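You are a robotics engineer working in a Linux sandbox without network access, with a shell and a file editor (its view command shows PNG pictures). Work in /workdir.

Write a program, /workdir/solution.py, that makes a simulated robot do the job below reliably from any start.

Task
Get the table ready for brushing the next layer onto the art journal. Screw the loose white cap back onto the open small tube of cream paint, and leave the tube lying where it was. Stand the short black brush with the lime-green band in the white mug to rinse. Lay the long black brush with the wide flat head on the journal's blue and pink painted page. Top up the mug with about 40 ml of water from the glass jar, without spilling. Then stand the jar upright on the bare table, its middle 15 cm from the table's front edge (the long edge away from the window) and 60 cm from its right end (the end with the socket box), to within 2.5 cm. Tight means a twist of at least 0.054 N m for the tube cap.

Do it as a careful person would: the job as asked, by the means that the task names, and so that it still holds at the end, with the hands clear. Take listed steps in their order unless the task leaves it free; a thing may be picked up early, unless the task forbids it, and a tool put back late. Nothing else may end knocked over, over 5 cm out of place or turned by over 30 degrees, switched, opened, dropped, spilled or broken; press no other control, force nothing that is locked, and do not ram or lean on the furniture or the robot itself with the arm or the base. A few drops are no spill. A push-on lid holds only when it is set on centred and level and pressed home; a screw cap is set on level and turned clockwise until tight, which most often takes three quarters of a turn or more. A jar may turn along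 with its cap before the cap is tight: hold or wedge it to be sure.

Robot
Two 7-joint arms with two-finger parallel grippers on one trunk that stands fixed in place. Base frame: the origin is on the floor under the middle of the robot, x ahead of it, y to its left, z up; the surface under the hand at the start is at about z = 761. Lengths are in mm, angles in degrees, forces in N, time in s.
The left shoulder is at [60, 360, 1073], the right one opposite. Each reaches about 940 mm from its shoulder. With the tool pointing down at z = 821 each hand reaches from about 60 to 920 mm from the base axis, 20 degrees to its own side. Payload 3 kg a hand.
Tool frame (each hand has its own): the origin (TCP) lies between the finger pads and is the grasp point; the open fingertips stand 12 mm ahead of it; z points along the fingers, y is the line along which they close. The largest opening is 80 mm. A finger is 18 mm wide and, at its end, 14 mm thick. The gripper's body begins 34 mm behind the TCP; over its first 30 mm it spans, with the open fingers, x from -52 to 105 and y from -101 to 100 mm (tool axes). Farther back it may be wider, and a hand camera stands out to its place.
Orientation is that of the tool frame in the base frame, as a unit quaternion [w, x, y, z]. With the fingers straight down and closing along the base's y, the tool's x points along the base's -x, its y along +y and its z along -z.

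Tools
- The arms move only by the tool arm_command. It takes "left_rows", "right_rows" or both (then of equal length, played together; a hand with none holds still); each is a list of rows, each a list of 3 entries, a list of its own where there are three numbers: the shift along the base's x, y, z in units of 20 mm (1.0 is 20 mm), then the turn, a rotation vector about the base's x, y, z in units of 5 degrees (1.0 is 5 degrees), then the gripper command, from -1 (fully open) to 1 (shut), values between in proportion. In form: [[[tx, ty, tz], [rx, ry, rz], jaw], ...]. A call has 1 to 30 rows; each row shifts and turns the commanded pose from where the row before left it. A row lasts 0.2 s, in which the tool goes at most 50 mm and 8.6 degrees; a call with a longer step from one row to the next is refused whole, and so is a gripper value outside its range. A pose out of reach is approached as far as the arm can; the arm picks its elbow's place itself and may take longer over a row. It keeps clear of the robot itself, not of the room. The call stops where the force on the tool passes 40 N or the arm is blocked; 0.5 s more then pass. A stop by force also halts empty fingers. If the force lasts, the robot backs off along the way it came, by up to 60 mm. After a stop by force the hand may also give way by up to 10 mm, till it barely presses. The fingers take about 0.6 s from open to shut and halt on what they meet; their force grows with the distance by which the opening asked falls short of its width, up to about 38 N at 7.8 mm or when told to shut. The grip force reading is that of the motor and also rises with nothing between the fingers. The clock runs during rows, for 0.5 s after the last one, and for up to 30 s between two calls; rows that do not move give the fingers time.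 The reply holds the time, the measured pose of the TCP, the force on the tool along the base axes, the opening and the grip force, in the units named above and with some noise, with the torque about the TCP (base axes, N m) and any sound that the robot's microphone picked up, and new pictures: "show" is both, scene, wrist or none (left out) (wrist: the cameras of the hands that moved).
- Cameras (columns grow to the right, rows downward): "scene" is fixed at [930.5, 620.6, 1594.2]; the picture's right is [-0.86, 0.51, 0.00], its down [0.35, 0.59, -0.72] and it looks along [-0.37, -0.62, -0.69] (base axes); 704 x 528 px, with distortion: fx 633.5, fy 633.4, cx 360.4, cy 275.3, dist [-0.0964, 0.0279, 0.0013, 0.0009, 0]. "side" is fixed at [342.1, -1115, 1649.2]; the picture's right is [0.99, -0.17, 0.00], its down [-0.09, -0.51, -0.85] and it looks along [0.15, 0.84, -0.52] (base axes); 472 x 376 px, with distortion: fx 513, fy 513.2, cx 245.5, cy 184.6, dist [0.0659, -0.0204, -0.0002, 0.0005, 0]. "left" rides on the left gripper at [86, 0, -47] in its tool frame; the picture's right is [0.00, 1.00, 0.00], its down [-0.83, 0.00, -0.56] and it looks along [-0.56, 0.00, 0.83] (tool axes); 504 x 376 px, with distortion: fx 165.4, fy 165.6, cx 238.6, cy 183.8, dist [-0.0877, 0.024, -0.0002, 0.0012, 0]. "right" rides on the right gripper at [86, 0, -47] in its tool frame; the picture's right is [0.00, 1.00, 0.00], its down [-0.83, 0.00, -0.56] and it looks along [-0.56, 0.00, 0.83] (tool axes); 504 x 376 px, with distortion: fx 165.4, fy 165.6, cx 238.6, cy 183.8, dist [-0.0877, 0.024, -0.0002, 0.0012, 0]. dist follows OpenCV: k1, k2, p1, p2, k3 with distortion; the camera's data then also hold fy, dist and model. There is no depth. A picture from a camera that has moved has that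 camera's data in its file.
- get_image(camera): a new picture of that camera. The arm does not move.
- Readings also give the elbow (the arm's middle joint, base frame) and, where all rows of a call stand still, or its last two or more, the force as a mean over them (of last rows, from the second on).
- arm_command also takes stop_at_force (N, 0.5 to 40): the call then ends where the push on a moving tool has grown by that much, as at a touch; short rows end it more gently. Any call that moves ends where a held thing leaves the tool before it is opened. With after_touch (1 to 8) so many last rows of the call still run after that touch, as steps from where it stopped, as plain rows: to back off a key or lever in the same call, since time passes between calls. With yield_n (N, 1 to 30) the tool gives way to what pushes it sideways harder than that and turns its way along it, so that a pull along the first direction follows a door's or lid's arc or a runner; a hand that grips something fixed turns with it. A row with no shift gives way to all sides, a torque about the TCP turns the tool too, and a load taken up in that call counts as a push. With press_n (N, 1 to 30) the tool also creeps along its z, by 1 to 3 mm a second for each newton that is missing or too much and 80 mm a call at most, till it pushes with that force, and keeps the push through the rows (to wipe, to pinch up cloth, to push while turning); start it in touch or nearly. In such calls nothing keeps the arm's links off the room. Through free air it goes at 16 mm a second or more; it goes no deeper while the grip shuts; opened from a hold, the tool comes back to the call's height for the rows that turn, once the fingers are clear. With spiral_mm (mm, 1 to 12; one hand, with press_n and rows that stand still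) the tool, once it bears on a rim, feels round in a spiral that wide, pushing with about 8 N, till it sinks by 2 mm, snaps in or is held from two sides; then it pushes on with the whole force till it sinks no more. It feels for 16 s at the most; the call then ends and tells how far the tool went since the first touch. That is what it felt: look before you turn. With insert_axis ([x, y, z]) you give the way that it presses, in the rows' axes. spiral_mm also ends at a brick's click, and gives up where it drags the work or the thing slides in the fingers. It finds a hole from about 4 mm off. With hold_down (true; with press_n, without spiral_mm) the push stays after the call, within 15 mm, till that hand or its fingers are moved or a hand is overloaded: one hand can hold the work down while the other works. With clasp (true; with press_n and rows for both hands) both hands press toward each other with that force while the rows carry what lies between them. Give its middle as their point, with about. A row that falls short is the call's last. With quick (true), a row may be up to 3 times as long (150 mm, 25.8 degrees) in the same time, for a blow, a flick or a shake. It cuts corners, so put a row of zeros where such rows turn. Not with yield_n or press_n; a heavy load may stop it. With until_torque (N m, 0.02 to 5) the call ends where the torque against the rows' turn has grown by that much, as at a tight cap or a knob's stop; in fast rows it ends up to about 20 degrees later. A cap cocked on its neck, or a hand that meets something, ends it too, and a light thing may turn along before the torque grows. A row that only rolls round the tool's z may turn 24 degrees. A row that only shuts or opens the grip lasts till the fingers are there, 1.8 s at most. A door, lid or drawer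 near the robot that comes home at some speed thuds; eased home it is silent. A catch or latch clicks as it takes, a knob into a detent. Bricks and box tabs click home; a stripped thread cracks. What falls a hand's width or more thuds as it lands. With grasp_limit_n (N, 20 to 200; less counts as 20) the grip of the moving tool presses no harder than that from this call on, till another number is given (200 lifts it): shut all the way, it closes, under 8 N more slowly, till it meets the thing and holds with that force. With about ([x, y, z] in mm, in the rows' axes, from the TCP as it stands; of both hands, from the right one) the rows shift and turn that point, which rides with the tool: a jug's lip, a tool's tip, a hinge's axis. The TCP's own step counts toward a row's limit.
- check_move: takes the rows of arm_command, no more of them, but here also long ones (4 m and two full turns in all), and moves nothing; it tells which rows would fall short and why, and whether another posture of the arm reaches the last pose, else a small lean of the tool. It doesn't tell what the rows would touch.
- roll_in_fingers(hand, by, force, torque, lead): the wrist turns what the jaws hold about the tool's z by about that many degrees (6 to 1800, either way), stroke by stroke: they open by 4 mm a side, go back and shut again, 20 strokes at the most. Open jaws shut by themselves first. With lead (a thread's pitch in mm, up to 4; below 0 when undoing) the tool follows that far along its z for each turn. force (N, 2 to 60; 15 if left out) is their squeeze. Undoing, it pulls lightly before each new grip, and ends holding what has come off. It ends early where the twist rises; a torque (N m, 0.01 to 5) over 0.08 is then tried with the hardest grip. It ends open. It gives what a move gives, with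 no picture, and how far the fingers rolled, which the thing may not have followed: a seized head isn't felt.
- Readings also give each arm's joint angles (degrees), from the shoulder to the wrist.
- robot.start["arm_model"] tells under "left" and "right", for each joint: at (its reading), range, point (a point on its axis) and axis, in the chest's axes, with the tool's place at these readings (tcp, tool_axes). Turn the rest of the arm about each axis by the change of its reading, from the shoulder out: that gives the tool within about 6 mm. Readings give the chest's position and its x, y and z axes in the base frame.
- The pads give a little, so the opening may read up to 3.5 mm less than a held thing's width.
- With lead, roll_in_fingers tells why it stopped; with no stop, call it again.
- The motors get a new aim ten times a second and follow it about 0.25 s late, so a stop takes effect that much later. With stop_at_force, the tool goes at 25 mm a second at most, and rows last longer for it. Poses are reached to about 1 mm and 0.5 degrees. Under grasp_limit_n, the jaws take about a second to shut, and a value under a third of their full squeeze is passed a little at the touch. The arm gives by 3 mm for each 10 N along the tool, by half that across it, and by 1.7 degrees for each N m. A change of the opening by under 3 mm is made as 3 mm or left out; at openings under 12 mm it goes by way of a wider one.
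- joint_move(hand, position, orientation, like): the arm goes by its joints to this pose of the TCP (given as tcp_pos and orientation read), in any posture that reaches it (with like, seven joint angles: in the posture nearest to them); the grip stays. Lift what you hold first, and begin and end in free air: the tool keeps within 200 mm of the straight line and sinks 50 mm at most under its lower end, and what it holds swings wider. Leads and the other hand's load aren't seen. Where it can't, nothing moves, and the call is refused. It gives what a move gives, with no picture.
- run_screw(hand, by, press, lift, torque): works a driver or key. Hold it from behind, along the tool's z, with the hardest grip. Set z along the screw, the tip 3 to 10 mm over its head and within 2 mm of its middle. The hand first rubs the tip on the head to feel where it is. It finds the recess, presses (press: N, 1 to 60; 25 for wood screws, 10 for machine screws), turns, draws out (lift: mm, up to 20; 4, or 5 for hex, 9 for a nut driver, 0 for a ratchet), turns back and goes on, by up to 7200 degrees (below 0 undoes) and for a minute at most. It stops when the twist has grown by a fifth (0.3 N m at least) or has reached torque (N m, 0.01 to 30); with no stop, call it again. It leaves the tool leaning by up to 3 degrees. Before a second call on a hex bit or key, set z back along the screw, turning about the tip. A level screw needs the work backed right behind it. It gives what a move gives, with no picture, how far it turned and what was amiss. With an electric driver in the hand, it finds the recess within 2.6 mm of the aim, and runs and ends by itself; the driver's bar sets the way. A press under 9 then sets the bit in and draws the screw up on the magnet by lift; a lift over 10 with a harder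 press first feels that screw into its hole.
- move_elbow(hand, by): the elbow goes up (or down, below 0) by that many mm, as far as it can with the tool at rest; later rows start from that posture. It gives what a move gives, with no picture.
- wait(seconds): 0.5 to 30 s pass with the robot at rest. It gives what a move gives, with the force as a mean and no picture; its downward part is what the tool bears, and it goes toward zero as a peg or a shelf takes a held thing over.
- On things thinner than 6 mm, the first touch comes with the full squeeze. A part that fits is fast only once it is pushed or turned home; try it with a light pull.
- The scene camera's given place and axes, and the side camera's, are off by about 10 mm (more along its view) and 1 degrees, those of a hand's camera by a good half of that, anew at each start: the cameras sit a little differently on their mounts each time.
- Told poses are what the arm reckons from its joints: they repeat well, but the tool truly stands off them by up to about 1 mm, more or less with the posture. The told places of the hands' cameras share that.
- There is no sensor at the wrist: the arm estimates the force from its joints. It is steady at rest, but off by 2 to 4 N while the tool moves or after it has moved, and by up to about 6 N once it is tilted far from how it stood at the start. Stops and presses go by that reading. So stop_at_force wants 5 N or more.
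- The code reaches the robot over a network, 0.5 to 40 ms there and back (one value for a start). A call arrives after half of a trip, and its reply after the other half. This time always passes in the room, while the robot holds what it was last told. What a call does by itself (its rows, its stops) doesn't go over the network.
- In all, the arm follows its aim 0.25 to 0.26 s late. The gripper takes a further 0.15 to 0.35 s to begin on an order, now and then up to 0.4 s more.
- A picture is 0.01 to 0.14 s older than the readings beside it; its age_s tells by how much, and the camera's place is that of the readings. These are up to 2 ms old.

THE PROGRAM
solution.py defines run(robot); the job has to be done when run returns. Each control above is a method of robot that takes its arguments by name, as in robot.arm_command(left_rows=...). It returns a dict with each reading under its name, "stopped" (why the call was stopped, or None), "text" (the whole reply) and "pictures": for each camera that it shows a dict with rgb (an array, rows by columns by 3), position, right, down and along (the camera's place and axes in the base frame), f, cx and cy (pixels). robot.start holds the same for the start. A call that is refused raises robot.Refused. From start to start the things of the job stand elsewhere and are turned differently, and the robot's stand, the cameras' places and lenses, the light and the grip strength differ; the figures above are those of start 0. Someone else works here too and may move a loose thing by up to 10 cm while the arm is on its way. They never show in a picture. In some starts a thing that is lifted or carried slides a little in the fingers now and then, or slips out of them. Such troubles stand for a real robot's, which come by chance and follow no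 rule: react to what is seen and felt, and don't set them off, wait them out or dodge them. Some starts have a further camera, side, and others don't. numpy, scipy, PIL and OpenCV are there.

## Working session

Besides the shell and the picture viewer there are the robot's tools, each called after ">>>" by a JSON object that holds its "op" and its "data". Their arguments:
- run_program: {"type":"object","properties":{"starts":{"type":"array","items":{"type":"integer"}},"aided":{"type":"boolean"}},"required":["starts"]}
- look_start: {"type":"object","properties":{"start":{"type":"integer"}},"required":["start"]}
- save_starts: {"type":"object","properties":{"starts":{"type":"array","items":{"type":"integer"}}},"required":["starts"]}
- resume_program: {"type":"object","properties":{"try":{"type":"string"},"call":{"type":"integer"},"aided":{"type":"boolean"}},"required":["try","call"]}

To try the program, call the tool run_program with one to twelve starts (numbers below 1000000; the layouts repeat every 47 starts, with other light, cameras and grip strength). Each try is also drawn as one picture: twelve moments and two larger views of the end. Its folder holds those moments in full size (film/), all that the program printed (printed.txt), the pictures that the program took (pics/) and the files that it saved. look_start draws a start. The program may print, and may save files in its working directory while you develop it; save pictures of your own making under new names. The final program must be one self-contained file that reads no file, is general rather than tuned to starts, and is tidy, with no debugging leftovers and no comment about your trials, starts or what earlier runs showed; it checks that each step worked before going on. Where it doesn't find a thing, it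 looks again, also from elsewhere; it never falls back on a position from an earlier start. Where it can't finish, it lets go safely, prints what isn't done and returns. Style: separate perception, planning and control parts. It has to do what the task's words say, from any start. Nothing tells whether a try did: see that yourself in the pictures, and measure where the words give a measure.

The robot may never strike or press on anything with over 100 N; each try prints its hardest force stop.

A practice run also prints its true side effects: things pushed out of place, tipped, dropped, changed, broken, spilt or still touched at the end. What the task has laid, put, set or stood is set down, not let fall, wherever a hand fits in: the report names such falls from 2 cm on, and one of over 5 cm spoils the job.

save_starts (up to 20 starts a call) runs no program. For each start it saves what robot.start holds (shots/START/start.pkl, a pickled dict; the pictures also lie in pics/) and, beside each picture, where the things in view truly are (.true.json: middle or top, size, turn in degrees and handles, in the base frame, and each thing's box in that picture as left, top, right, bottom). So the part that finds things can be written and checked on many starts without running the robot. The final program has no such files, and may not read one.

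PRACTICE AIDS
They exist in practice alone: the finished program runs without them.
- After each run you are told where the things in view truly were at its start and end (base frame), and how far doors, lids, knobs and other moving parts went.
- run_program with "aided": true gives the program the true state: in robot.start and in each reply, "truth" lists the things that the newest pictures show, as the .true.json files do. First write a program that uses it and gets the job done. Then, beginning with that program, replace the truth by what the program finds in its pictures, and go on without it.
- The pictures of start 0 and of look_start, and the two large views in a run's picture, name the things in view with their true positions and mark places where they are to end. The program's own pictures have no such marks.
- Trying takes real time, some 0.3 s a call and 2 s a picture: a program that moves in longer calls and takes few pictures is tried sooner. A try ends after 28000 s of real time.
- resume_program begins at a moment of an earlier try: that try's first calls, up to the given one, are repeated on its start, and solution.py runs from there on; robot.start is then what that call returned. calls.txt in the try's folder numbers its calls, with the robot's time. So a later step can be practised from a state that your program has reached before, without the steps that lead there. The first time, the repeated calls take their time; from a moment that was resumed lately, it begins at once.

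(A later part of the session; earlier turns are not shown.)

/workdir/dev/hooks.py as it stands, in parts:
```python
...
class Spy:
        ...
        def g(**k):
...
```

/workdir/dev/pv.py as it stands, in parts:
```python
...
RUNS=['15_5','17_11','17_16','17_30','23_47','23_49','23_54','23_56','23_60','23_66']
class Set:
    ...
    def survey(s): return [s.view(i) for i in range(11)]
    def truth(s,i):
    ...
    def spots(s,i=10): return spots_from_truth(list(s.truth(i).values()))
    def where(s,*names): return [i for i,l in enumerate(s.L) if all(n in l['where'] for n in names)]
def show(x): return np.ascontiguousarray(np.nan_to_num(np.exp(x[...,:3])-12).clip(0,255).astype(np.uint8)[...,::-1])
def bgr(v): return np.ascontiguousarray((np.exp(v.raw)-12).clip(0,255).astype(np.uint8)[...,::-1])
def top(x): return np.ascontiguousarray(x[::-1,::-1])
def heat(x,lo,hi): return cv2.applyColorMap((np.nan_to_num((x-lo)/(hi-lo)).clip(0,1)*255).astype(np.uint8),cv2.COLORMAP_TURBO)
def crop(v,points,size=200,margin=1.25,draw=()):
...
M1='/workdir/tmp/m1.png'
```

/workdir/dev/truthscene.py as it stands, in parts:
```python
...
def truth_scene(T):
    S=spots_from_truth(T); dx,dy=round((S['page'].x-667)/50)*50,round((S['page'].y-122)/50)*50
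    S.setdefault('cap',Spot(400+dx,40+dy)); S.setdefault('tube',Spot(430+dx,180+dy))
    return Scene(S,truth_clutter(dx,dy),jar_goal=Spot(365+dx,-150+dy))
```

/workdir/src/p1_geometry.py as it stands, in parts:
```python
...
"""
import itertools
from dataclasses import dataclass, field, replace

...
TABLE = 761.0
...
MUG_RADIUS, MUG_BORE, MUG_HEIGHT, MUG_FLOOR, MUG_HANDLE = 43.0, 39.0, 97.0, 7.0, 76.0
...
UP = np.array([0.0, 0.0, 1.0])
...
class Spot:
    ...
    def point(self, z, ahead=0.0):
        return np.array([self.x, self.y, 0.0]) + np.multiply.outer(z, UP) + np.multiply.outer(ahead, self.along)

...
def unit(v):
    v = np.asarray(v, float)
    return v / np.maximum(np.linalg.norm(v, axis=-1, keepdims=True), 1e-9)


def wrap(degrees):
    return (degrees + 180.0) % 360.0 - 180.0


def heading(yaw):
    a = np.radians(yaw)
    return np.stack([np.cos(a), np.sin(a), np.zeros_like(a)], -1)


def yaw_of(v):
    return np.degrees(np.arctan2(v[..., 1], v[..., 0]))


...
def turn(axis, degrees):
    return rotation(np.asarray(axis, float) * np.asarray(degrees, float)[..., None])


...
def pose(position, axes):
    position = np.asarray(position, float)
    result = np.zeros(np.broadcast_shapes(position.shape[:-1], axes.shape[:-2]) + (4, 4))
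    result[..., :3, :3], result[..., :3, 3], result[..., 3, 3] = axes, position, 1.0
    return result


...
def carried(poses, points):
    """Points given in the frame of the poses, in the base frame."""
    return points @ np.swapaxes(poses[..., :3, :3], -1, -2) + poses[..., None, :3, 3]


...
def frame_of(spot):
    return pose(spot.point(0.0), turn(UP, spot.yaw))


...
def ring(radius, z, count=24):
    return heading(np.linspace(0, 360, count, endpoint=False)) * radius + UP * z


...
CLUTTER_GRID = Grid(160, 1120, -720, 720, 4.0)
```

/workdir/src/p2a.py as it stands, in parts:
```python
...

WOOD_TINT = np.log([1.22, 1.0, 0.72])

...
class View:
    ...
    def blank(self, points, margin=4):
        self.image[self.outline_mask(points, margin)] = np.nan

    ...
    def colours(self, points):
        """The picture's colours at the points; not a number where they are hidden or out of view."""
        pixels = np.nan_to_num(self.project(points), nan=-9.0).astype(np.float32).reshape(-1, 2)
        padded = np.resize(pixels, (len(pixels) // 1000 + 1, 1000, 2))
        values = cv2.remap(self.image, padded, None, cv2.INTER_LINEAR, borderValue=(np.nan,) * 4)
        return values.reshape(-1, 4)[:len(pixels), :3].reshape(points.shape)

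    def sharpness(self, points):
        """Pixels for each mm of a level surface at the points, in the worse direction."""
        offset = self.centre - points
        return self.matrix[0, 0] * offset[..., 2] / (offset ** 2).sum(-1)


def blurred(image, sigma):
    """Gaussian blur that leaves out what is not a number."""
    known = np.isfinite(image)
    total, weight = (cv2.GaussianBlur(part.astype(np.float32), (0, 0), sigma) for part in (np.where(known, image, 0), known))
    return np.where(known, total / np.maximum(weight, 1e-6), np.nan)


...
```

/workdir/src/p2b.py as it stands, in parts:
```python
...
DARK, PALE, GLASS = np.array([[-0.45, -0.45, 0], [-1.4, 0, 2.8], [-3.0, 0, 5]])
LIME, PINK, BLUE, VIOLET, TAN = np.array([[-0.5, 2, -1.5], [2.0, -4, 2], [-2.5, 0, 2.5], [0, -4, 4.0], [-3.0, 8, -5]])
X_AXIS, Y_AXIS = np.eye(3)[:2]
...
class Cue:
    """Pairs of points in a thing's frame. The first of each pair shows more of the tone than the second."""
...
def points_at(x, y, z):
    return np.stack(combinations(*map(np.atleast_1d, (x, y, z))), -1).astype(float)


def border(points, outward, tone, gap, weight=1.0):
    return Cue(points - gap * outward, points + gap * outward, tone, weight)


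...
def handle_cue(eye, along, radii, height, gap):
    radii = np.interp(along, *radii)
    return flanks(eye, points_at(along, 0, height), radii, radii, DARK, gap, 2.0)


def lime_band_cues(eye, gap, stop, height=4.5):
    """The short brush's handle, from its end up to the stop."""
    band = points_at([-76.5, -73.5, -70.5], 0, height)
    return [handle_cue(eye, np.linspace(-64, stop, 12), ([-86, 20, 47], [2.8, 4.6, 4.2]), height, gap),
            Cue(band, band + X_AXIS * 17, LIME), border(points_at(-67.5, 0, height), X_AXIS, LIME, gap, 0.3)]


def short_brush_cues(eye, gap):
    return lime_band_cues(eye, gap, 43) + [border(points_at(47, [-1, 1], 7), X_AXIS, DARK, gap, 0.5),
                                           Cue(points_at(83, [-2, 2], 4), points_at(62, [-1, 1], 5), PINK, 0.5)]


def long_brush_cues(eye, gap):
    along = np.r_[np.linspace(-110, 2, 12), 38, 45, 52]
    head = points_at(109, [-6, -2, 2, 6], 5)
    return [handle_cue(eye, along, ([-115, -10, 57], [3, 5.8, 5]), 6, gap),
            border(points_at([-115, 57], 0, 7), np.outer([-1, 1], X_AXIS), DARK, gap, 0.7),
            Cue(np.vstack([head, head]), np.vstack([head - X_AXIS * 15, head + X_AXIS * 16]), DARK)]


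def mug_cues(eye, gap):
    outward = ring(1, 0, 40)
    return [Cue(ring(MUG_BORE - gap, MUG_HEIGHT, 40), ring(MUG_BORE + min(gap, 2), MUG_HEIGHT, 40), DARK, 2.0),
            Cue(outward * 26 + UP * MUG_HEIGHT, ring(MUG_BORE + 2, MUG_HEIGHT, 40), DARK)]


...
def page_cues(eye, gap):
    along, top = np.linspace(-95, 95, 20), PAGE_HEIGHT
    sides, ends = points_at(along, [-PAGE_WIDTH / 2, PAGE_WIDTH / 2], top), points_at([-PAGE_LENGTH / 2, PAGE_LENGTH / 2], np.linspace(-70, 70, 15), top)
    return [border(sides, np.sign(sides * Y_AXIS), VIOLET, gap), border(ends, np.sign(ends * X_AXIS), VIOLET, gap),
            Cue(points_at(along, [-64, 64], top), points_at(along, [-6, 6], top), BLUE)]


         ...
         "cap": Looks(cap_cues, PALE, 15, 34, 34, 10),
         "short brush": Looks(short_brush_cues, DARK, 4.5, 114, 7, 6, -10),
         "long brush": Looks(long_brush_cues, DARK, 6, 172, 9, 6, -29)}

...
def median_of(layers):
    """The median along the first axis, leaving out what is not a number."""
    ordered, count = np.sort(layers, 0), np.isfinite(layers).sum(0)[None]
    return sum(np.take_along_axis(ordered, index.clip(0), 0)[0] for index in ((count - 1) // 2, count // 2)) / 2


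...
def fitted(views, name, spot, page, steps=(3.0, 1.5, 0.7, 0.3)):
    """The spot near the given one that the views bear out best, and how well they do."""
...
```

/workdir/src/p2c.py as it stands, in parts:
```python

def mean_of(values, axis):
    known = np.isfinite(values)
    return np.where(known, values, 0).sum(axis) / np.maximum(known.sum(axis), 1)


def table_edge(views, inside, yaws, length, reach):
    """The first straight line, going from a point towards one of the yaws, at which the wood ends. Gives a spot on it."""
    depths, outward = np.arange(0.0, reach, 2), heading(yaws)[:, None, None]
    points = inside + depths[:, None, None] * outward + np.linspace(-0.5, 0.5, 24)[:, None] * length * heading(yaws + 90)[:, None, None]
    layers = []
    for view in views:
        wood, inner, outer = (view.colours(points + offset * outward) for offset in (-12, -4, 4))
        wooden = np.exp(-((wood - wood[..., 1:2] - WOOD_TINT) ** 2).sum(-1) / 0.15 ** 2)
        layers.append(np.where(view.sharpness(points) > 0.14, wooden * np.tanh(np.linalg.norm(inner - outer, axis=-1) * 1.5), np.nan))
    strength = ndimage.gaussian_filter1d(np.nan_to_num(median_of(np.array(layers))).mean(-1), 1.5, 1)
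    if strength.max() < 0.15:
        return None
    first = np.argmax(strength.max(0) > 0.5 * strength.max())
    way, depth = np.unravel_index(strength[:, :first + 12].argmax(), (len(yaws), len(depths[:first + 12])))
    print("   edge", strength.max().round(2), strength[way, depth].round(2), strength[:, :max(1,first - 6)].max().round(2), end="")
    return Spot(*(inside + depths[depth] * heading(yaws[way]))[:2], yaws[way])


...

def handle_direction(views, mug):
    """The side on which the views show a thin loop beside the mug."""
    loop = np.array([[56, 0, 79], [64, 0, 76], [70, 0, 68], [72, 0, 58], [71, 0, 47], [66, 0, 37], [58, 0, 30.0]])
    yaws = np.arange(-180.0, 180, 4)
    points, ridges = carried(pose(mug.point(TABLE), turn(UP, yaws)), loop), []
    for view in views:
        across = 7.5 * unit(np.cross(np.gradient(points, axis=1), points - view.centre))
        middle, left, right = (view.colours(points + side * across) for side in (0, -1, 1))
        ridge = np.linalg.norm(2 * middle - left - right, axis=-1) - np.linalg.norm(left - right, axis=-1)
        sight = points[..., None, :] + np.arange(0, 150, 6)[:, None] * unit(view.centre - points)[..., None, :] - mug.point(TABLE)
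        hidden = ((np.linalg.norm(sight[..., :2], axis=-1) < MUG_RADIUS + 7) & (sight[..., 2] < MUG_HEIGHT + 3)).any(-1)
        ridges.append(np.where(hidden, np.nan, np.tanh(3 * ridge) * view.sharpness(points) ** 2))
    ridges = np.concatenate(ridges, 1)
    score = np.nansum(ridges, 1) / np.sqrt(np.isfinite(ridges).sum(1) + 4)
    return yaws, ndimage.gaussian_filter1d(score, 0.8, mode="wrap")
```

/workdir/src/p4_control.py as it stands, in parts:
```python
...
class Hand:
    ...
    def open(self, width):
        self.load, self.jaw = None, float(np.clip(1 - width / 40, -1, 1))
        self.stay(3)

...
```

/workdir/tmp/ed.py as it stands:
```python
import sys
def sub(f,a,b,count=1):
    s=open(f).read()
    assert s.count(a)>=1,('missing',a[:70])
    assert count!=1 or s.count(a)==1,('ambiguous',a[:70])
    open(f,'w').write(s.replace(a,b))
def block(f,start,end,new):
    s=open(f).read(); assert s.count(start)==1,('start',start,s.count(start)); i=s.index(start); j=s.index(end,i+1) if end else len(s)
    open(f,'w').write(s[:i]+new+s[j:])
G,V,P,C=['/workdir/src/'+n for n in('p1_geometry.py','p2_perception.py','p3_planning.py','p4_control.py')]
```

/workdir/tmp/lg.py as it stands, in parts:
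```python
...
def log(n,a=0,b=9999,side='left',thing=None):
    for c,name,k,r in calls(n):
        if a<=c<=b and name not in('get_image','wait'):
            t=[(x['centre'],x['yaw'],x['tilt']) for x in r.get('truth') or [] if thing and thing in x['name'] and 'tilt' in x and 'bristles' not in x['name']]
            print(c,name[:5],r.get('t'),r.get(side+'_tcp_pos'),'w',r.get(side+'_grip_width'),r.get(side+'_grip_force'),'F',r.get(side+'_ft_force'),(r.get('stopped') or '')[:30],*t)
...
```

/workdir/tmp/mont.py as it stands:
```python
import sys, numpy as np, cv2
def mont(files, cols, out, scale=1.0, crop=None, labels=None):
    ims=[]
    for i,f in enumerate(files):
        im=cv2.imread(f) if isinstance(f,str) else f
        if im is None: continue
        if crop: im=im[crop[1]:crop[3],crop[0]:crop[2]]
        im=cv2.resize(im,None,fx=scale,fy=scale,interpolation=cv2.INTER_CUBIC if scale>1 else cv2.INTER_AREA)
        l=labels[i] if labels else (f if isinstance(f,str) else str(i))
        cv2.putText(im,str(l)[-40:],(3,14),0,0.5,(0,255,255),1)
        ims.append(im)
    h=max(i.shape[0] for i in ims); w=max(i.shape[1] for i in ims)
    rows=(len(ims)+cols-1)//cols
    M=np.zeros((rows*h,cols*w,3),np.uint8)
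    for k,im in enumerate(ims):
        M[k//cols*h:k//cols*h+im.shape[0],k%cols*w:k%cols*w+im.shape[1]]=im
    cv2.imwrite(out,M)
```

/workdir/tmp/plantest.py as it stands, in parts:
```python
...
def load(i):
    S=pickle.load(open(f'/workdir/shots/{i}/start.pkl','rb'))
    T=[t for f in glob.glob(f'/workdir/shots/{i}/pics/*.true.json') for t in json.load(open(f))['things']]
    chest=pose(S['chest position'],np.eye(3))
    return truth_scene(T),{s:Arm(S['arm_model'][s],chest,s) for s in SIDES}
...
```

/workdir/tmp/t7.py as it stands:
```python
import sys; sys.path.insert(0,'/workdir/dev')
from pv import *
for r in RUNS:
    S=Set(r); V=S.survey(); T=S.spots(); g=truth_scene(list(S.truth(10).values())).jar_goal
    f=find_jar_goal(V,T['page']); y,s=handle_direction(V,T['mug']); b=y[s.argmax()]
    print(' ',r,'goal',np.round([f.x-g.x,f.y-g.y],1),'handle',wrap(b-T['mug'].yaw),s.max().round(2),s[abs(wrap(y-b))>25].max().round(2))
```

View /workdir/tmp/m1.png

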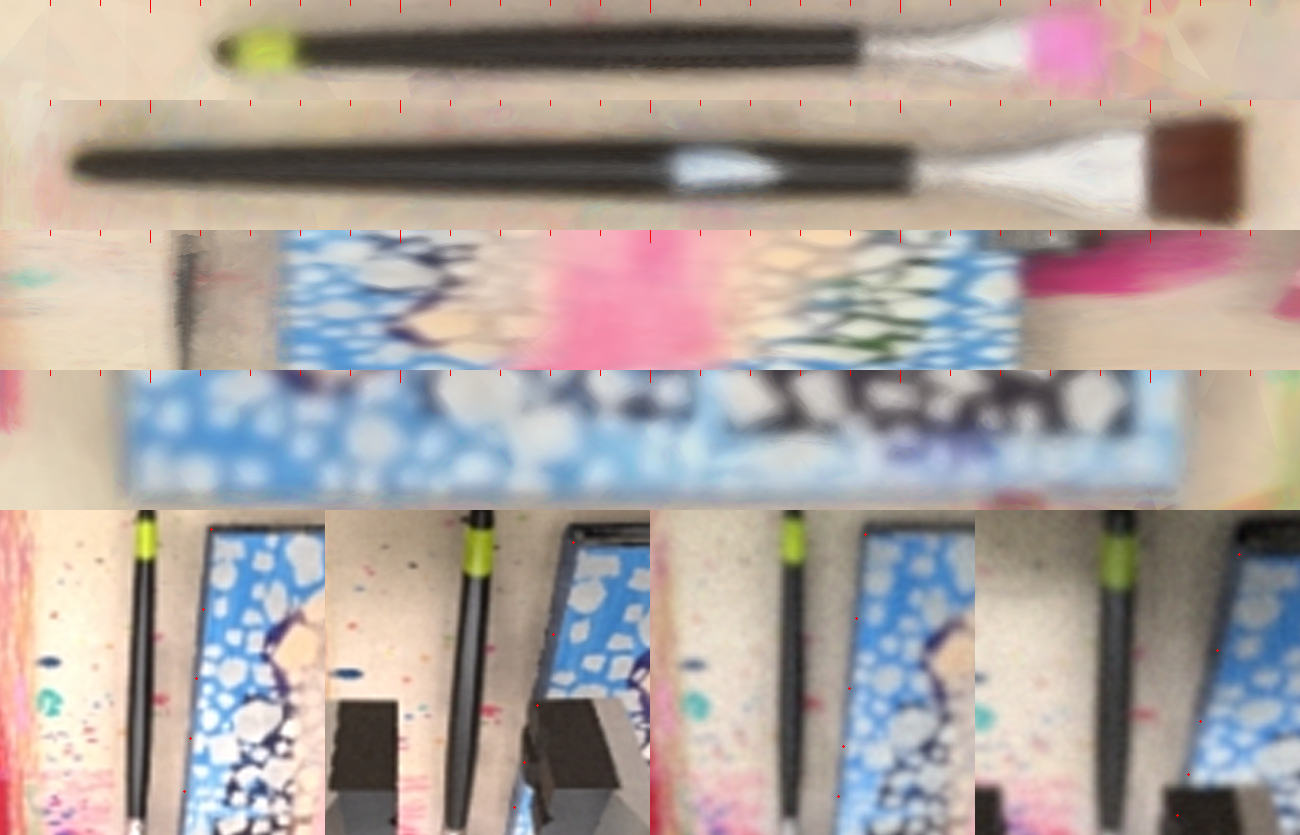

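```bash
cd /workdir; cat > tmp/e.py <<'EOF'
import sys; sys.path.insert(0,'tmp')
from ed import *
B='src/p2b.py'
block(B,'def lime_band_cues(','def mug_cues(','''def lime_band_cues(eye, gap, stop, height=4.5):
    """The short brush's handle, from its end up to the stop."""
    band = points_at([-80, -77, -74], 0, height)
    return [handle_cue(eye, np.linspace(-66, stop, 12), ([-87, 15, 42], [2.8, 4.6, 4.2]), height, gap),
            Cue(band, band + X_AXIS * 17, LIME), border(points_at(-70.5, 0, height + 1.5), X_AXIS, LIME, gap, 0.3)]


def short_brush_cues(eye, gap):
    return lime_band_cues(eye, gap, 38) + [border(points_at(42, [-1, 1], 7), X_AXIS, DARK, gap, 0.5),
                                           Cue(points_at(83, [-2, 2], 5), points_at(60, [-1, 1], 6), PINK, 0.5)]


def long_brush_cues(eye, gap):
    along = np.r_[np.linspace(-110, -2, 12), 34, 41, 48]
    head = points_at(109, [-6, -2, 2, 6], 7)
    return [handle_cue(eye, along, ([-115, -10, 53], [3, 5.8, 5]), 6, gap),
            border(points_at([-115, 53], 0, 8), np.outer([-1, 1], X_AXIS), DARK, gap, 0.7),
            Cue(np.vstack([head, head]), np.vstack([head - X_AXIS * 16, head + X_AXIS * 17]), DARK)]


''')
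sub(B,'DARK, 4.5, 114, 7, 6, -10)','DARK, 4.5, 112, 7, 6, -14)'); sub(B,'DARK, 6, 172, 9, 6, -29)','DARK, 6, 168, 9, 6, -31)')
sub(B,'np.sign(sides * Y_AXIS), VIOLET, gap), border(ends, np.sign(ends * X_AXIS), VIOLET, gap)','np.sign(sides * Y_AXIS), GLASS * 0.6, gap), border(ends, np.sign(ends * X_AXIS), GLASS * 0.6, gap)')
sub('src/p2c.py','for offset in (-12, -4, 4)','for offset in (-14, -2.5, 2.5)')
EOF
python tmp/e.py; cat > tmp/t8.py <<'EOF'
import sys; sys.path.insert(0,'/workdir/dev')
from pv import *
warnings.simplefilter('ignore')
SS=[Set(r) for r in RUNS]; VV=[S.survey() for S in SS]; ims=[]
for S,V in zip(SS,VV):
    F=frame_of(S.spots()['mug']); s,t=np.meshgrid(np.arange(-100,100,1.),np.arange(-100,100,1.)); P=carried(F,np.stack([s,-t,0*s+TABLE+80],-1).reshape(-1,3)).reshape(s.shape+(3,))
    ims.append(show(np.nanmedian([np.where((v.sharpness(P)>.2)[...,None],v.colours(P),np.nan) for v in V],0)))
side=[]
for S,V in zip(SS,VV):
    F=frame_of(S.spots()['mug']); s,t=np.meshgrid(np.arange(0,100,.5),np.arange(100,0,-.5)); P=carried(F,np.stack([s,0*s,t+TABLE],-1).reshape(-1,3)).reshape(s.shape+(3,))
    for v in V:
        e=carried(np.linalg.inv(F),v.centre[None])[0]; c=v.colours(P)
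        if abs(e[1])>.45*np.linalg.norm(e) and e[0]>-60 and np.isfinite(c).mean()>.95 and np.linalg.norm(e)<430: 
            im=show(c); side.append(im)
            for x in range(0,200,20): im[:4,x]=im[x,:4]=(0,0,255)
mont(ims+side[:11],7,M1,1,None,RUNS+['']*20)
EOF
python tmp/t8.py
```

```text
(no output)
```

View /workdir/tmp/m1.png

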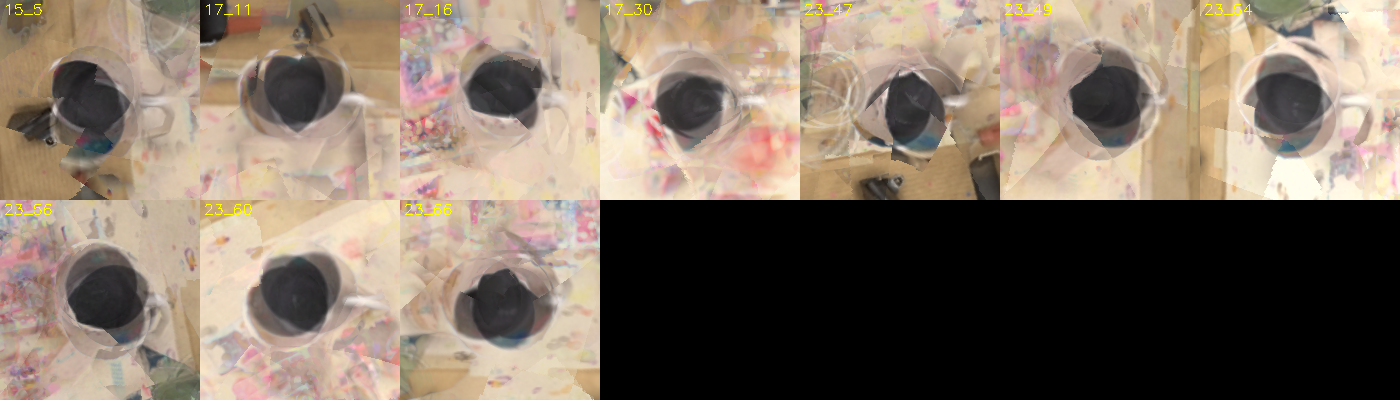

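```bash
cd /workdir; sed -i 's/if abs(e\[1\])>.45\*np.linalg.norm(e) and e\[0\]>-60 and np.isfinite(c).mean()>.95 and np.linalg.norm(e)<430:/e[2]-=TABLE+50\n        if abs(e[1])>.45*np.linalg.norm(e) and e[0]>-40 and np.isfinite(c).mean()>.95 and np.linalg.norm(e)<380:/; s/mont(ims+side\[:11\],7,M1,1,None,RUNS+/mont(side[:14],7,M1,1,None,/' tmp/t8.py; python tmp/t8.py
```

```text
(no output)
```

View /workdir/tmp/m1.png

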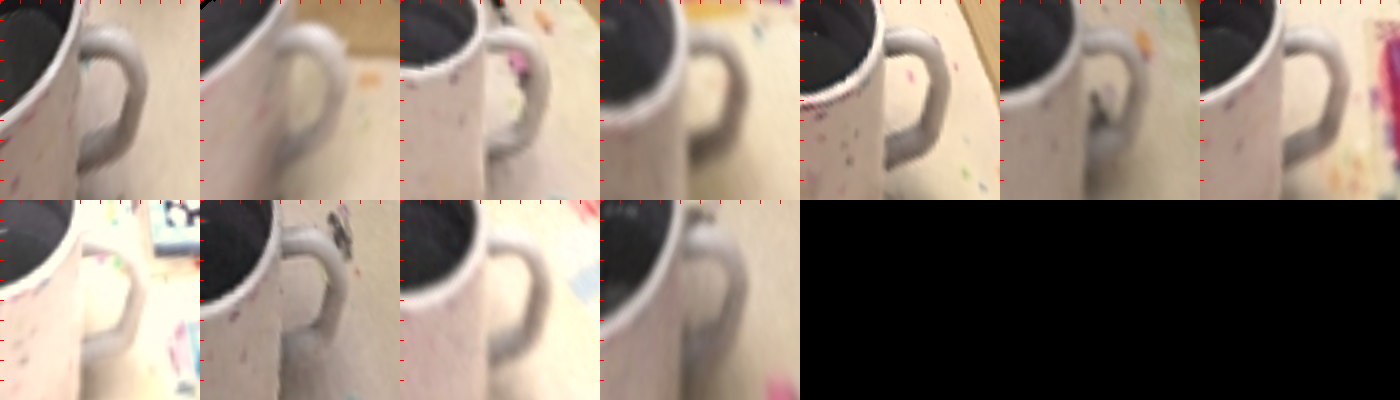

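```bash
cd /workdir; cat > tmp/t9.py <<'EOF'
import sys; sys.path.insert(0,'/workdir/dev')
from pv import *
def hd(views, mug, mode):
    loop = np.array([[48,0,80],[54, 0, 80], [61, 0, 76], [65,0,70],[67, 0, 63], [68, 0, 55],[67,0,48], [64, 0, 40], [60, 0, 32], [54, 0, 27.0]])
    yaws = np.arange(-180.0, 180, 3)
    points, ridges = carried(pose(mug.point(TABLE), turn(UP, yaws)), loop), []
    for view in views:
        across = 8.5 * unit(np.cross(np.gradient(points, axis=1), points - view.centre))
        middle, left, right = (view.colours(points + side * across) for side in (0, -1, 1))
        if mode==0: ridge = np.tanh(3*(np.linalg.norm(2 * middle - left - right, axis=-1) - np.linalg.norm(left - right, axis=-1)))
        elif mode==1: ridge = np.tanh(12*np.minimum((middle-left)@[0,-1,1],(middle-right)@[0,-1,1]))
        elif mode==2: ridge = np.tanh(10*np.minimum((middle-left)@[-.5,-.5,1],(middle-right)@[-.5,-.5,1]))
        elif mode>=3:
            grey=np.exp(-((middle-middle[...,1:2]-[.07,0,-.02])**2).sum(-1)/.1**2)
            a=np.tanh(12*np.minimum((middle-left)@[0,-1,1],(middle-right)@[0,-1,1])); b=np.tanh(3*(np.linalg.norm(2 * middle - left - right, axis=-1) - np.linalg.norm(left - right, axis=-1)))
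            ridge=grey*b if mode==3 else grey*(a+b) if mode==4 else a+b if mode==5 else grey*np.tanh(6*np.minimum(np.linalg.norm(middle-left,axis=-1),np.linalg.norm(middle-right,axis=-1)))
        sight = points[..., None, :] + np.arange(0, 150, 6)[:, None] * unit(view.centre - points)[..., None, :] - mug.point(TABLE)
        hidden = ((np.linalg.norm(sight[..., :2], axis=-1) < MUG_RADIUS + 3) & (sight[..., 2] < MUG_HEIGHT + 3)).any(-1)
        ridges.append(np.where(hidden, np.nan, ridge * view.sharpness(points) ** 2))
    ridges = np.concatenate(ridges, 1); ridges=ridges-np.nanmedian(ridges)
    score = np.nansum(ridges, 1) / np.sqrt(np.isfinite(ridges).sum(1) + 4)
    return yaws, ndimage.gaussian_filter1d(score, 0.8, mode="wrap")
for r in RUNS:
    S=Set(r); V=S.survey(); T=S.spots(); m=fitted(V,'mug',T['mug'],None)[0]; out=[]
    for mode in range(7):
        y,s=hd(V,m,mode); s=(s-np.median(s)); near=abs(wrap(y-T['mug'].yaw))<20
        out.append('%5.1f'%(s[near].max()/s[~near].max()))
    print(r,*out)
EOF
python tmp/t9.py; sed -i 's/; y,s=handle_direction.*//; s/,.handle.*/)/' tmp/t7.py; python tmp/t7.py
```

```text
15_5   3.5   1.7   1.7   7.0   4.1   3.0   2.0
17_11   4.0   5.6   5.9  10.0  13.5   4.9   3.7
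17_16   3.1   1.3   1.0   4.3   8.5   2.4   0.9
17_30   2.1   2.6   1.9   2.6   4.6   3.4   2.5
23_47   2.1   2.1   2.9   2.7   4.1   2.2   7.4
23_49   2.5   1.6   1.7   3.5   7.2   3.5   3.5
23_54   1.7   1.5   1.1   1.3   1.8   1.6   3.7
23_56   1.0   1.1   0.9   4.1   2.7   1.5   1.6
23_60   2.0   1.7   1.7   2.8   2.9   2.0   7.7
23_66   4.3   3.2   3.7   6.9  10.3   5.1   3.0
   edge 0.63 0.63 0.19   edge 0.33 0.33 0.08  15_5 goal [6. 4.]
   edge 0.64 0.64 0.19   edge 0.28 0.28 0.06  17_11 goal [6. 2.]
   edge 0.61 0.61 0.19   edge 0.35 0.35 0.05  17_16 goal [6. 4.]
   edge 0.63 0.63 0.18   edge 0.28 0.28 0.05  17_30 goal [6. 2.]
   edge 0.64 0.64 0.19   edge 0.36 0.36 0.07  23_47 goal [8. 4.]
   edge 0.62 0.62 0.2   edge 0.27 0.27 0.06  23_49 goal [8. 4.]
   edge 0.46 0.46 0.17   edge 0.35 0.35 0.05  23_54 goal [6. 2.]
   edge 0.46 0.46 0.17   edge 0.49 0.49 0.07  23_56 goal [6. 4.]
   edge 0.44 0.44 0.15   edge 0.32 0.32 0.06  23_60 goal [6. 0.]
   edge 0.62 0.62 0.18   edge 0.24 0.24 0.06  23_66 goal [6. 0.]
```

```bash
cd /workdir; cat > tmp/t8.py <<'EOF'
import sys; sys.path.insert(0,'/workdir/dev')
from pv import *
ims=[]
for r in ('23_47','23_54','17_11'):
    S=Set(r); V=S.survey(); g=truth_scene(list(S.truth(10).values())).jar_goal
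    for i,p,d in((0,[g.x-150,250,760],[0,1,0]),(5,[g.x-150,-200,760],[0,1,0]),(6,[g.x-150,-500,760],[0,1,0]),(6,[g.x,g.y-600,760],[1,0,0])):
        pts=np.array(p)+np.linspace(-50,50,6)[:,None]*d; ims.append(crop(V[i],pts,170,1.0,[(pts,(0,0,255))]))
mont(ims,8,M1,1,None,['']*20)
print([t for t in S.truth(10).values() if 'table' in t['name']])
EOF
python tmp/t8.py
```

```text
[{'name': 'table front', 'top': [345.0, 0.0, 760.0], 'size': [1400.0, 230.0], 'yaw': -90.0}]
```

View /workdir/tmp/m1.png

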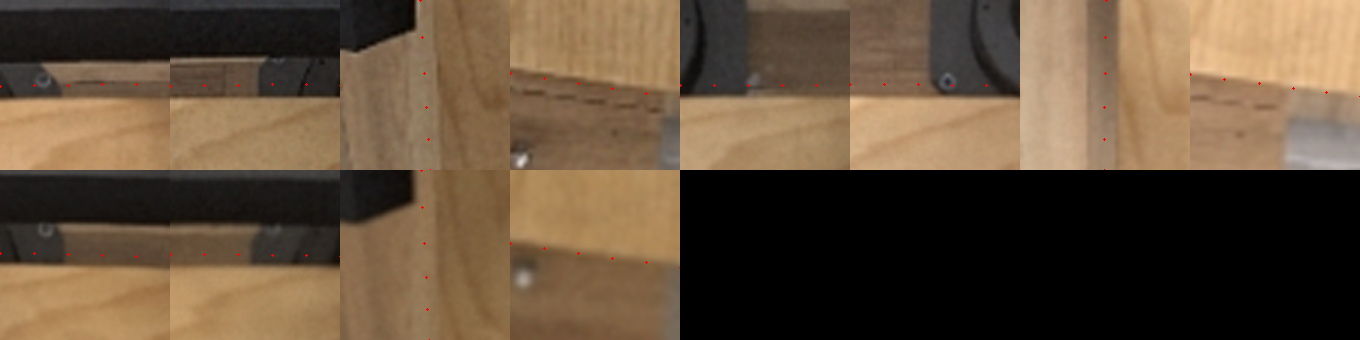

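```bash
cd /workdir; ls start0/pics; python -c "
import json
d=json.load(open('shots/0/pics/'+[f for f in __import__('os').listdir('shots/0/pics') if 'scene' in f and 'true' in f][0]))
d=d if isinstance(d,list) else d.get('things',d)
print([ (t['name'],t.get('top'),t.get('centre'),t.get('size')) for t in d if 'table' in t['name'] or 'place' in t['name'] or 'spot' in t['name']])
"
```

```text
000_left.json
000_left.png
000_right.json
000_right.png
000_scene.json
000_scene.png
000_side.json
000_side.png
[('table front', [345.0, 100.0, 760.0], None, [1400.0, 230.0])]
```

View /workdir/start0/pics/000_scene.png

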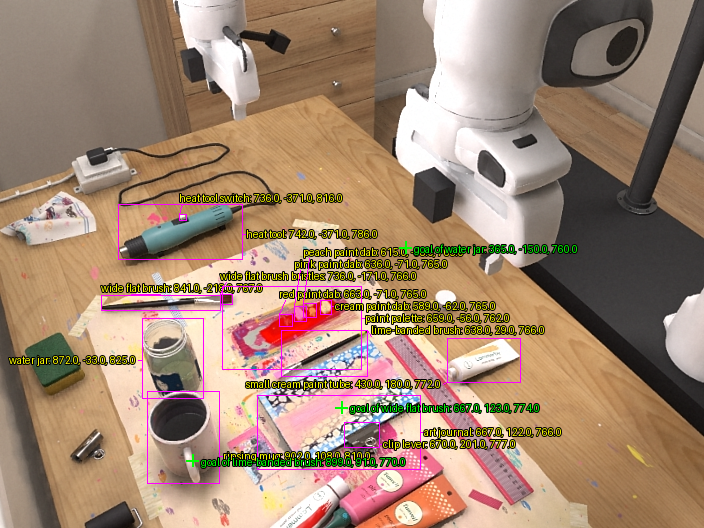

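```bash
cd /workdir; cat > tmp/e.py <<'EOF'
import sys; sys.path.insert(0,'tmp')
from ed import *
Cc='src/p2c.py'
s=open(Cc).read(); s=''.join(l for l in s.splitlines(True) if 'print("   edge"' not in l); open(Cc,'w').write(s)
sub(Cc,'strength.max() < 0.15','strength.max() < 0.1')
block(Cc,'def handle_direction(',None,'''def handle_direction(views, mug):
    """The side on which the views show a thin grey loop beside the mug."""
    loop = np.array([[48, 54, 61, 65, 67, 68, 67, 64, 60, 54], [0.0] * 10, [80, 80, 76, 70, 63, 55, 48, 40, 32, 27]]).T
    yaws = np.arange(-180.0, 180, 3)
    points, ridges = carried(pose(mug.point(TABLE), turn(UP, yaws)), loop), []
    for view in views:
        across = 8.5 * unit(np.cross(np.gradient(points, axis=1), points - view.centre))
        middle, left, right = (view.colours(points + side * across) for side in (0, -1, 1))
        ridge = np.linalg.norm(2 * middle - left - right, axis=-1) - np.linalg.norm(left - right, axis=-1)
        greyer = np.minimum((middle - left) @ VIOLET, (middle - right) @ VIOLET)
        support = likeness(middle, MUG_TINT, 0.1) * (np.tanh(3 * ridge) + np.tanh(3 * greyer))
        sight = points[..., None, :] + np.arange(0, 150, 6)[:, None] * unit(view.centre - points)[..., None, :] - mug.point(TABLE)
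        hidden = ((np.linalg.norm(sight[..., :2], axis=-1) < MUG_RADIUS + 3) & (sight[..., 2] < MUG_HEIGHT + 3)).any(-1)
        ridges.append(np.where(hidden, np.nan, support * view.sharpness(points) ** 2))
    ridges = np.concatenate(ridges, 1)
    score = np.nansum(ridges - np.nanmedian(ridges), 1) / np.sqrt(np.isfinite(ridges).sum(1) + 4)
    return float(yaws[ndimage.gaussian_filter1d(score, 0.8, mode="wrap").argmax()])


def height_map(views, hidden):
    """For each cell of the table, the height at which the views agree best on its colour.

    The hidden point sets are blanked out of the views.
    """
    views = [copy.copy(view) for view in views]
    for view in views:
        view.image = cv2.GaussianBlur(view.image, (0, 0), 0.6)
        for points in hidden:
            view.blank(points, 2)

    def layers(z):
        points = CLUTTER_GRID.points(TABLE + z)
        return np.array([np.where(view.sharpness(points)[..., None] > 0.16, view.colours(points), np.nan) for view in views])

    ground = layers(0)
    exposures = np.array([blurred(layer - median_of(ground), 25) for layer in ground])
    exposures = np.nan_to_num(median_of(exposures.reshape(len(views), -1, 3).transpose(1, 0, 2)))[:, None, None]
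    heights, costs = np.arange(0.0, 100, 6), []
    for z in heights:
        colours = layers(z) - exposures
        gaps = np.linalg.norm(colours - median_of(colours), axis=-1)
        count = np.isfinite(gaps).sum(0)
        cost = np.where(count > 1, np.nansum(np.minimum(gaps, 0.4), 0) / np.maximum(count - 1, 1), 0.2)
        costs.append(cv2.GaussianBlur(cost.astype(np.float32), (0, 0), 1.6) + 0.0012 * z)
    best = heights[np.argmin(costs, 0)].astype(np.float32)
    return cv2.morphologyEx(best, cv2.MORPH_OPEN, np.ones((4, 4))), np.array(costs)
''')
sub(Cc,'wooden = np.exp(-((wood - wood[..., 1:2] - WOOD_TINT) ** 2).sum(-1) / 0.15 ** 2)\n        layers.append(np.where(view.sharpness(points) > 0.14, wooden * np.tanh(np.linalg.norm(inner - outer, axis=-1) * 1.5), np.nan))',
 'step = likeness(wood, WOOD_TINT, 0.15) * np.tanh(1.5 * np.linalg.norm(inner - outer, axis=-1))\n        layers.append(np.where(view.sharpness(points) > 0.14, step, np.nan))')
block(Cc,'def mean_of(','def table_edge(','''def likeness(colours, tint, tolerance):
    """From 1 for colours of this tint, however bright, down to 0 for others."""
    return np.exp(-((colours - colours[..., 1:2] - tint) ** 2).sum(-1) / tolerance ** 2)


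''')
sub('src/p2a.py','WOOD_TINT = np.log([1.22, 1.0, 0.72])','WOOD_TINT, MUG_TINT = np.log([[1.22, 1.0, 0.72], [1.07, 1.0, 0.98]])')
sub(G,'import itertools\n','import copy\nimport itertools\n')
EOF
python tmp/e.py; cat > tmp/t8.py <<'EOF'
import sys; sys.path.insert(0,'/workdir/dev')
from pv import *
ims=[]
for r in sys.argv[1:]:
    S=Set(r); V=S.survey(); T=S.spots(); t=time.time()
    h,c=height_map(V,[np.vstack([ring(R,0),ring(R,H)])+T[n].point(TABLE) for n,R,H in(('mug',45,97),('jar',37,128))]); print(time.time()-t)
    im=heat(h,0,90); tc=truth_scene(list(S.truth(10).values())).clutter
    im=cv2.resize(im,None,fx=2,fy=2,interpolation=0); e=cv2.Canny(cv2.resize((tc>0).astype(np.uint8)*255,None,fx=2,fy=2,interpolation=0),50,100)>0; im[e]=255
    ims.append(top(im))
mont(ims,2,M1,1,None,sys.argv[1:])
EOF
python tmp/t8.py 23_47 23_54 17_16 17_11
```

```text
2.3037638664245605
2.118438482284546
2.3823680877685547
2.515490770339966
```

View /workdir/tmp/m1.png

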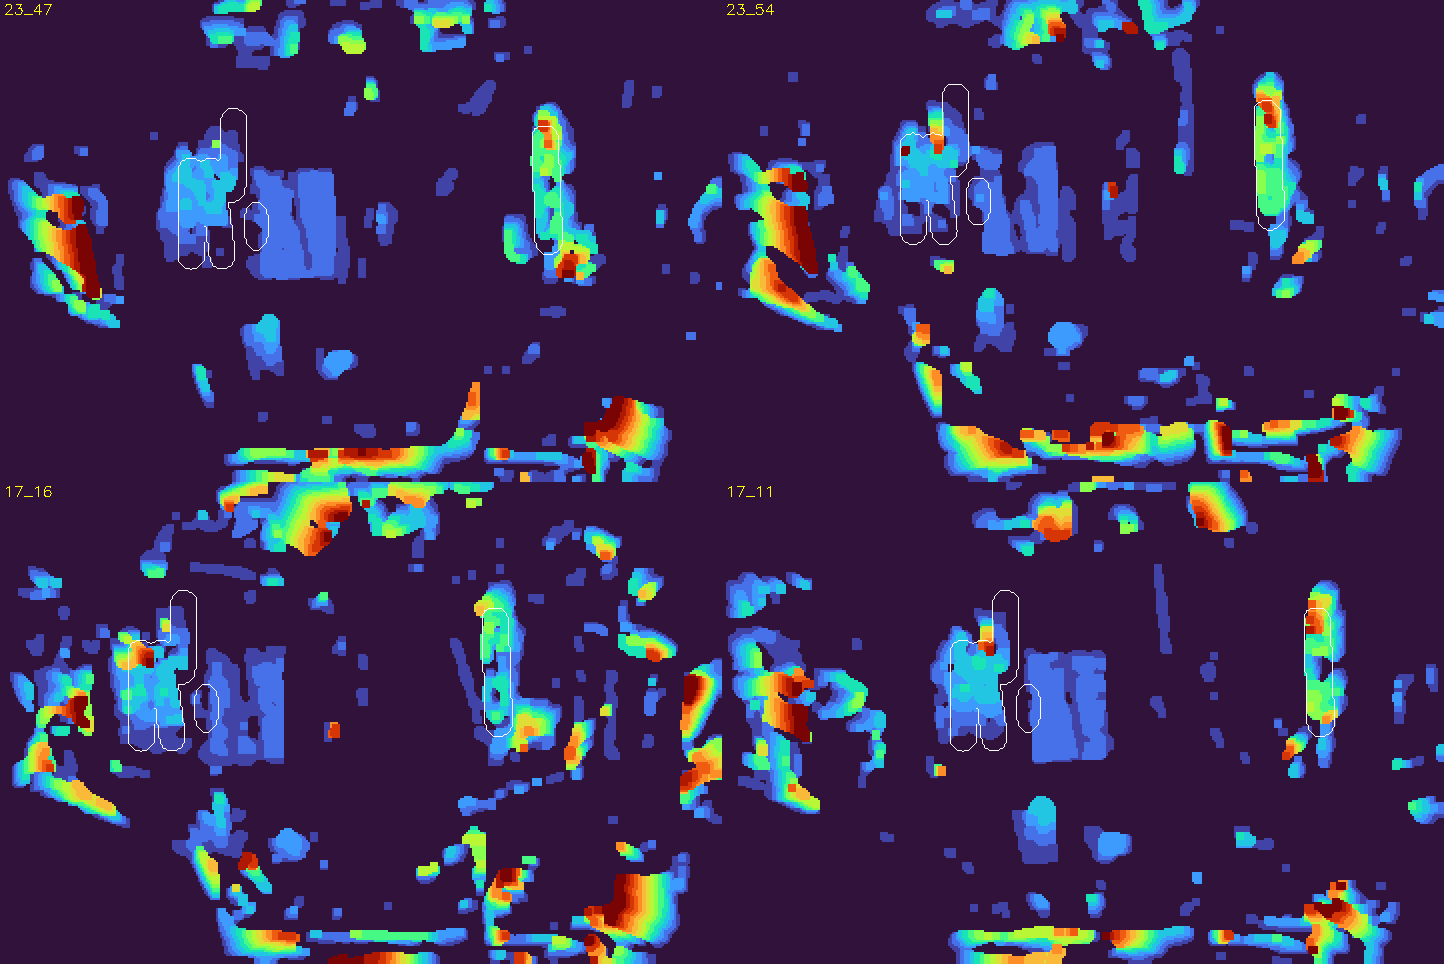

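```bash
cd /workdir; cat > tmp/e.py <<'EOF'
import sys; sys.path.insert(0,'tmp')
from ed import *
Cc='src/p2c.py'
block(Cc,'    ground = layers(0)',None,'''    def discord(colours):
        return np.nansum(np.minimum(np.linalg.norm(colours - median_of(colours), axis=-1), 0.4), 0)

    ground = layers(0)
    exposures = median_of((ground - median_of(ground)).reshape(len(views), -1, 3).transpose(1, 0, 2))[:, None, None]
    ground -= exposures
    heights, gains = np.arange(0.0, 100, 6), []
    for z in heights:
        raised = layers(z) - exposures + 0 * ground
        gain = (discord(ground + 0 * raised) - discord(raised)) / (np.isfinite(raised[..., 0]).sum(0) + 1)
        gain -= 0.25 * np.nan_to_num(likeness(median_of(raised), WOOD_TINT, 0.15)) * (z > 0)
        gains.append(cv2.GaussianBlur(gain.astype(np.float32), (0, 0), 1.8) - 0.0009 * z - 0.008 * (z > 0))
    best = heights[np.argmax(gains, 0)].astype(np.float32)
    return cv2.morphologyEx(cv2.medianBlur(best, 5), cv2.MORPH_OPEN, np.ones((3, 3))), 0
''')
EOF
python tmp/e.py; sed -i 's/; print(time.time()-t)//; s/mont(ims,2,M1,1,/mont(ims,3,M1,.7,/' tmp/t8.py; python tmp/t8.py 23_47 23_54 17_16 17_11 15_5 17_30 23_56 23_60 23_66
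```

```text
(no output)
```

View /workdir/tmp/m1.png

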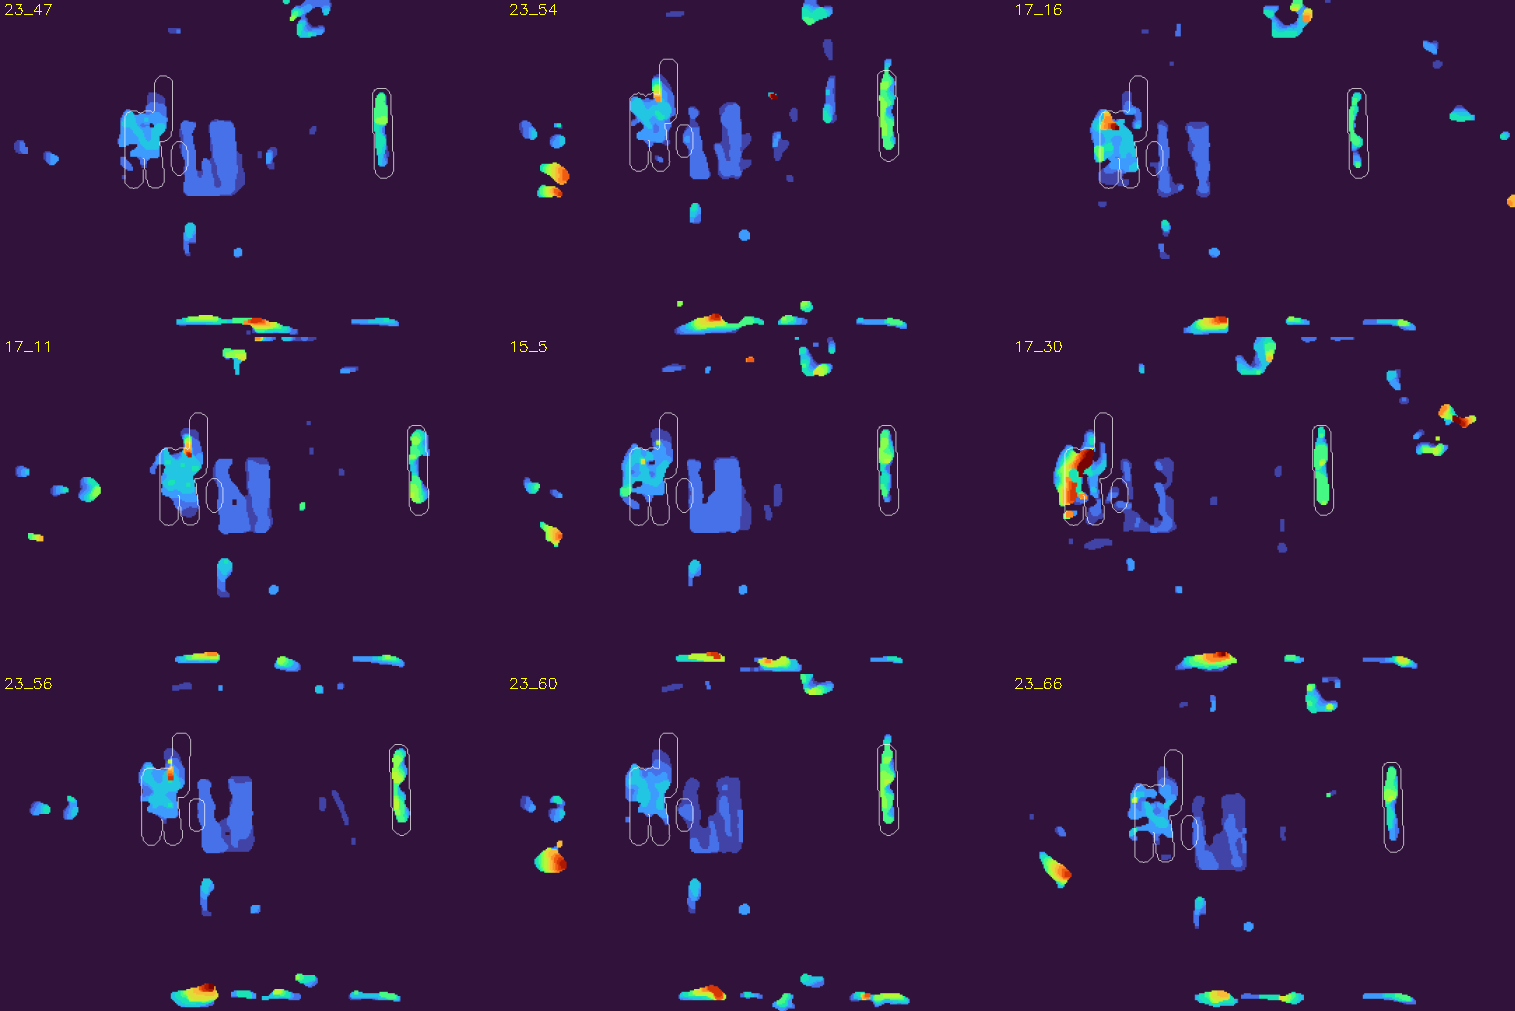

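```bash
cd /workdir; cat > tmp/t10.py <<'EOF'
import sys; sys.path.insert(0,'/workdir/dev')
from pv import *
ims=[]
for r in ('23_47','23_54','23_56','23_66'):
    S=Set(r); ii=S.where('pour_and_set_jar'); J=S.spots(ii[0])['jar']
    pts=np.vstack([ring(36,0),ring(36,128)])+J.point(TABLE)
    for i in ii[:3]: ims.append(crop(S.view(i),pts,250,1.05,[(J.point(TABLE+np.arange(0,101,20.))+heading(yaw_of(S.view(i).centre-J.point(0.)))*35.5,(0,0,255))]))
    for i in ii[4:5]+ii[8:9]+ii[10:11]:
        v=S.view(i); ims.append(cv2.resize(bgr(v)[20:340,80:400],(250,250),interpolation=cv2.INTER_AREA))
mont(ims,6,M1,1,None,['']*40)
EOF
python tmp/t10.py
```

```text
(no output)
```

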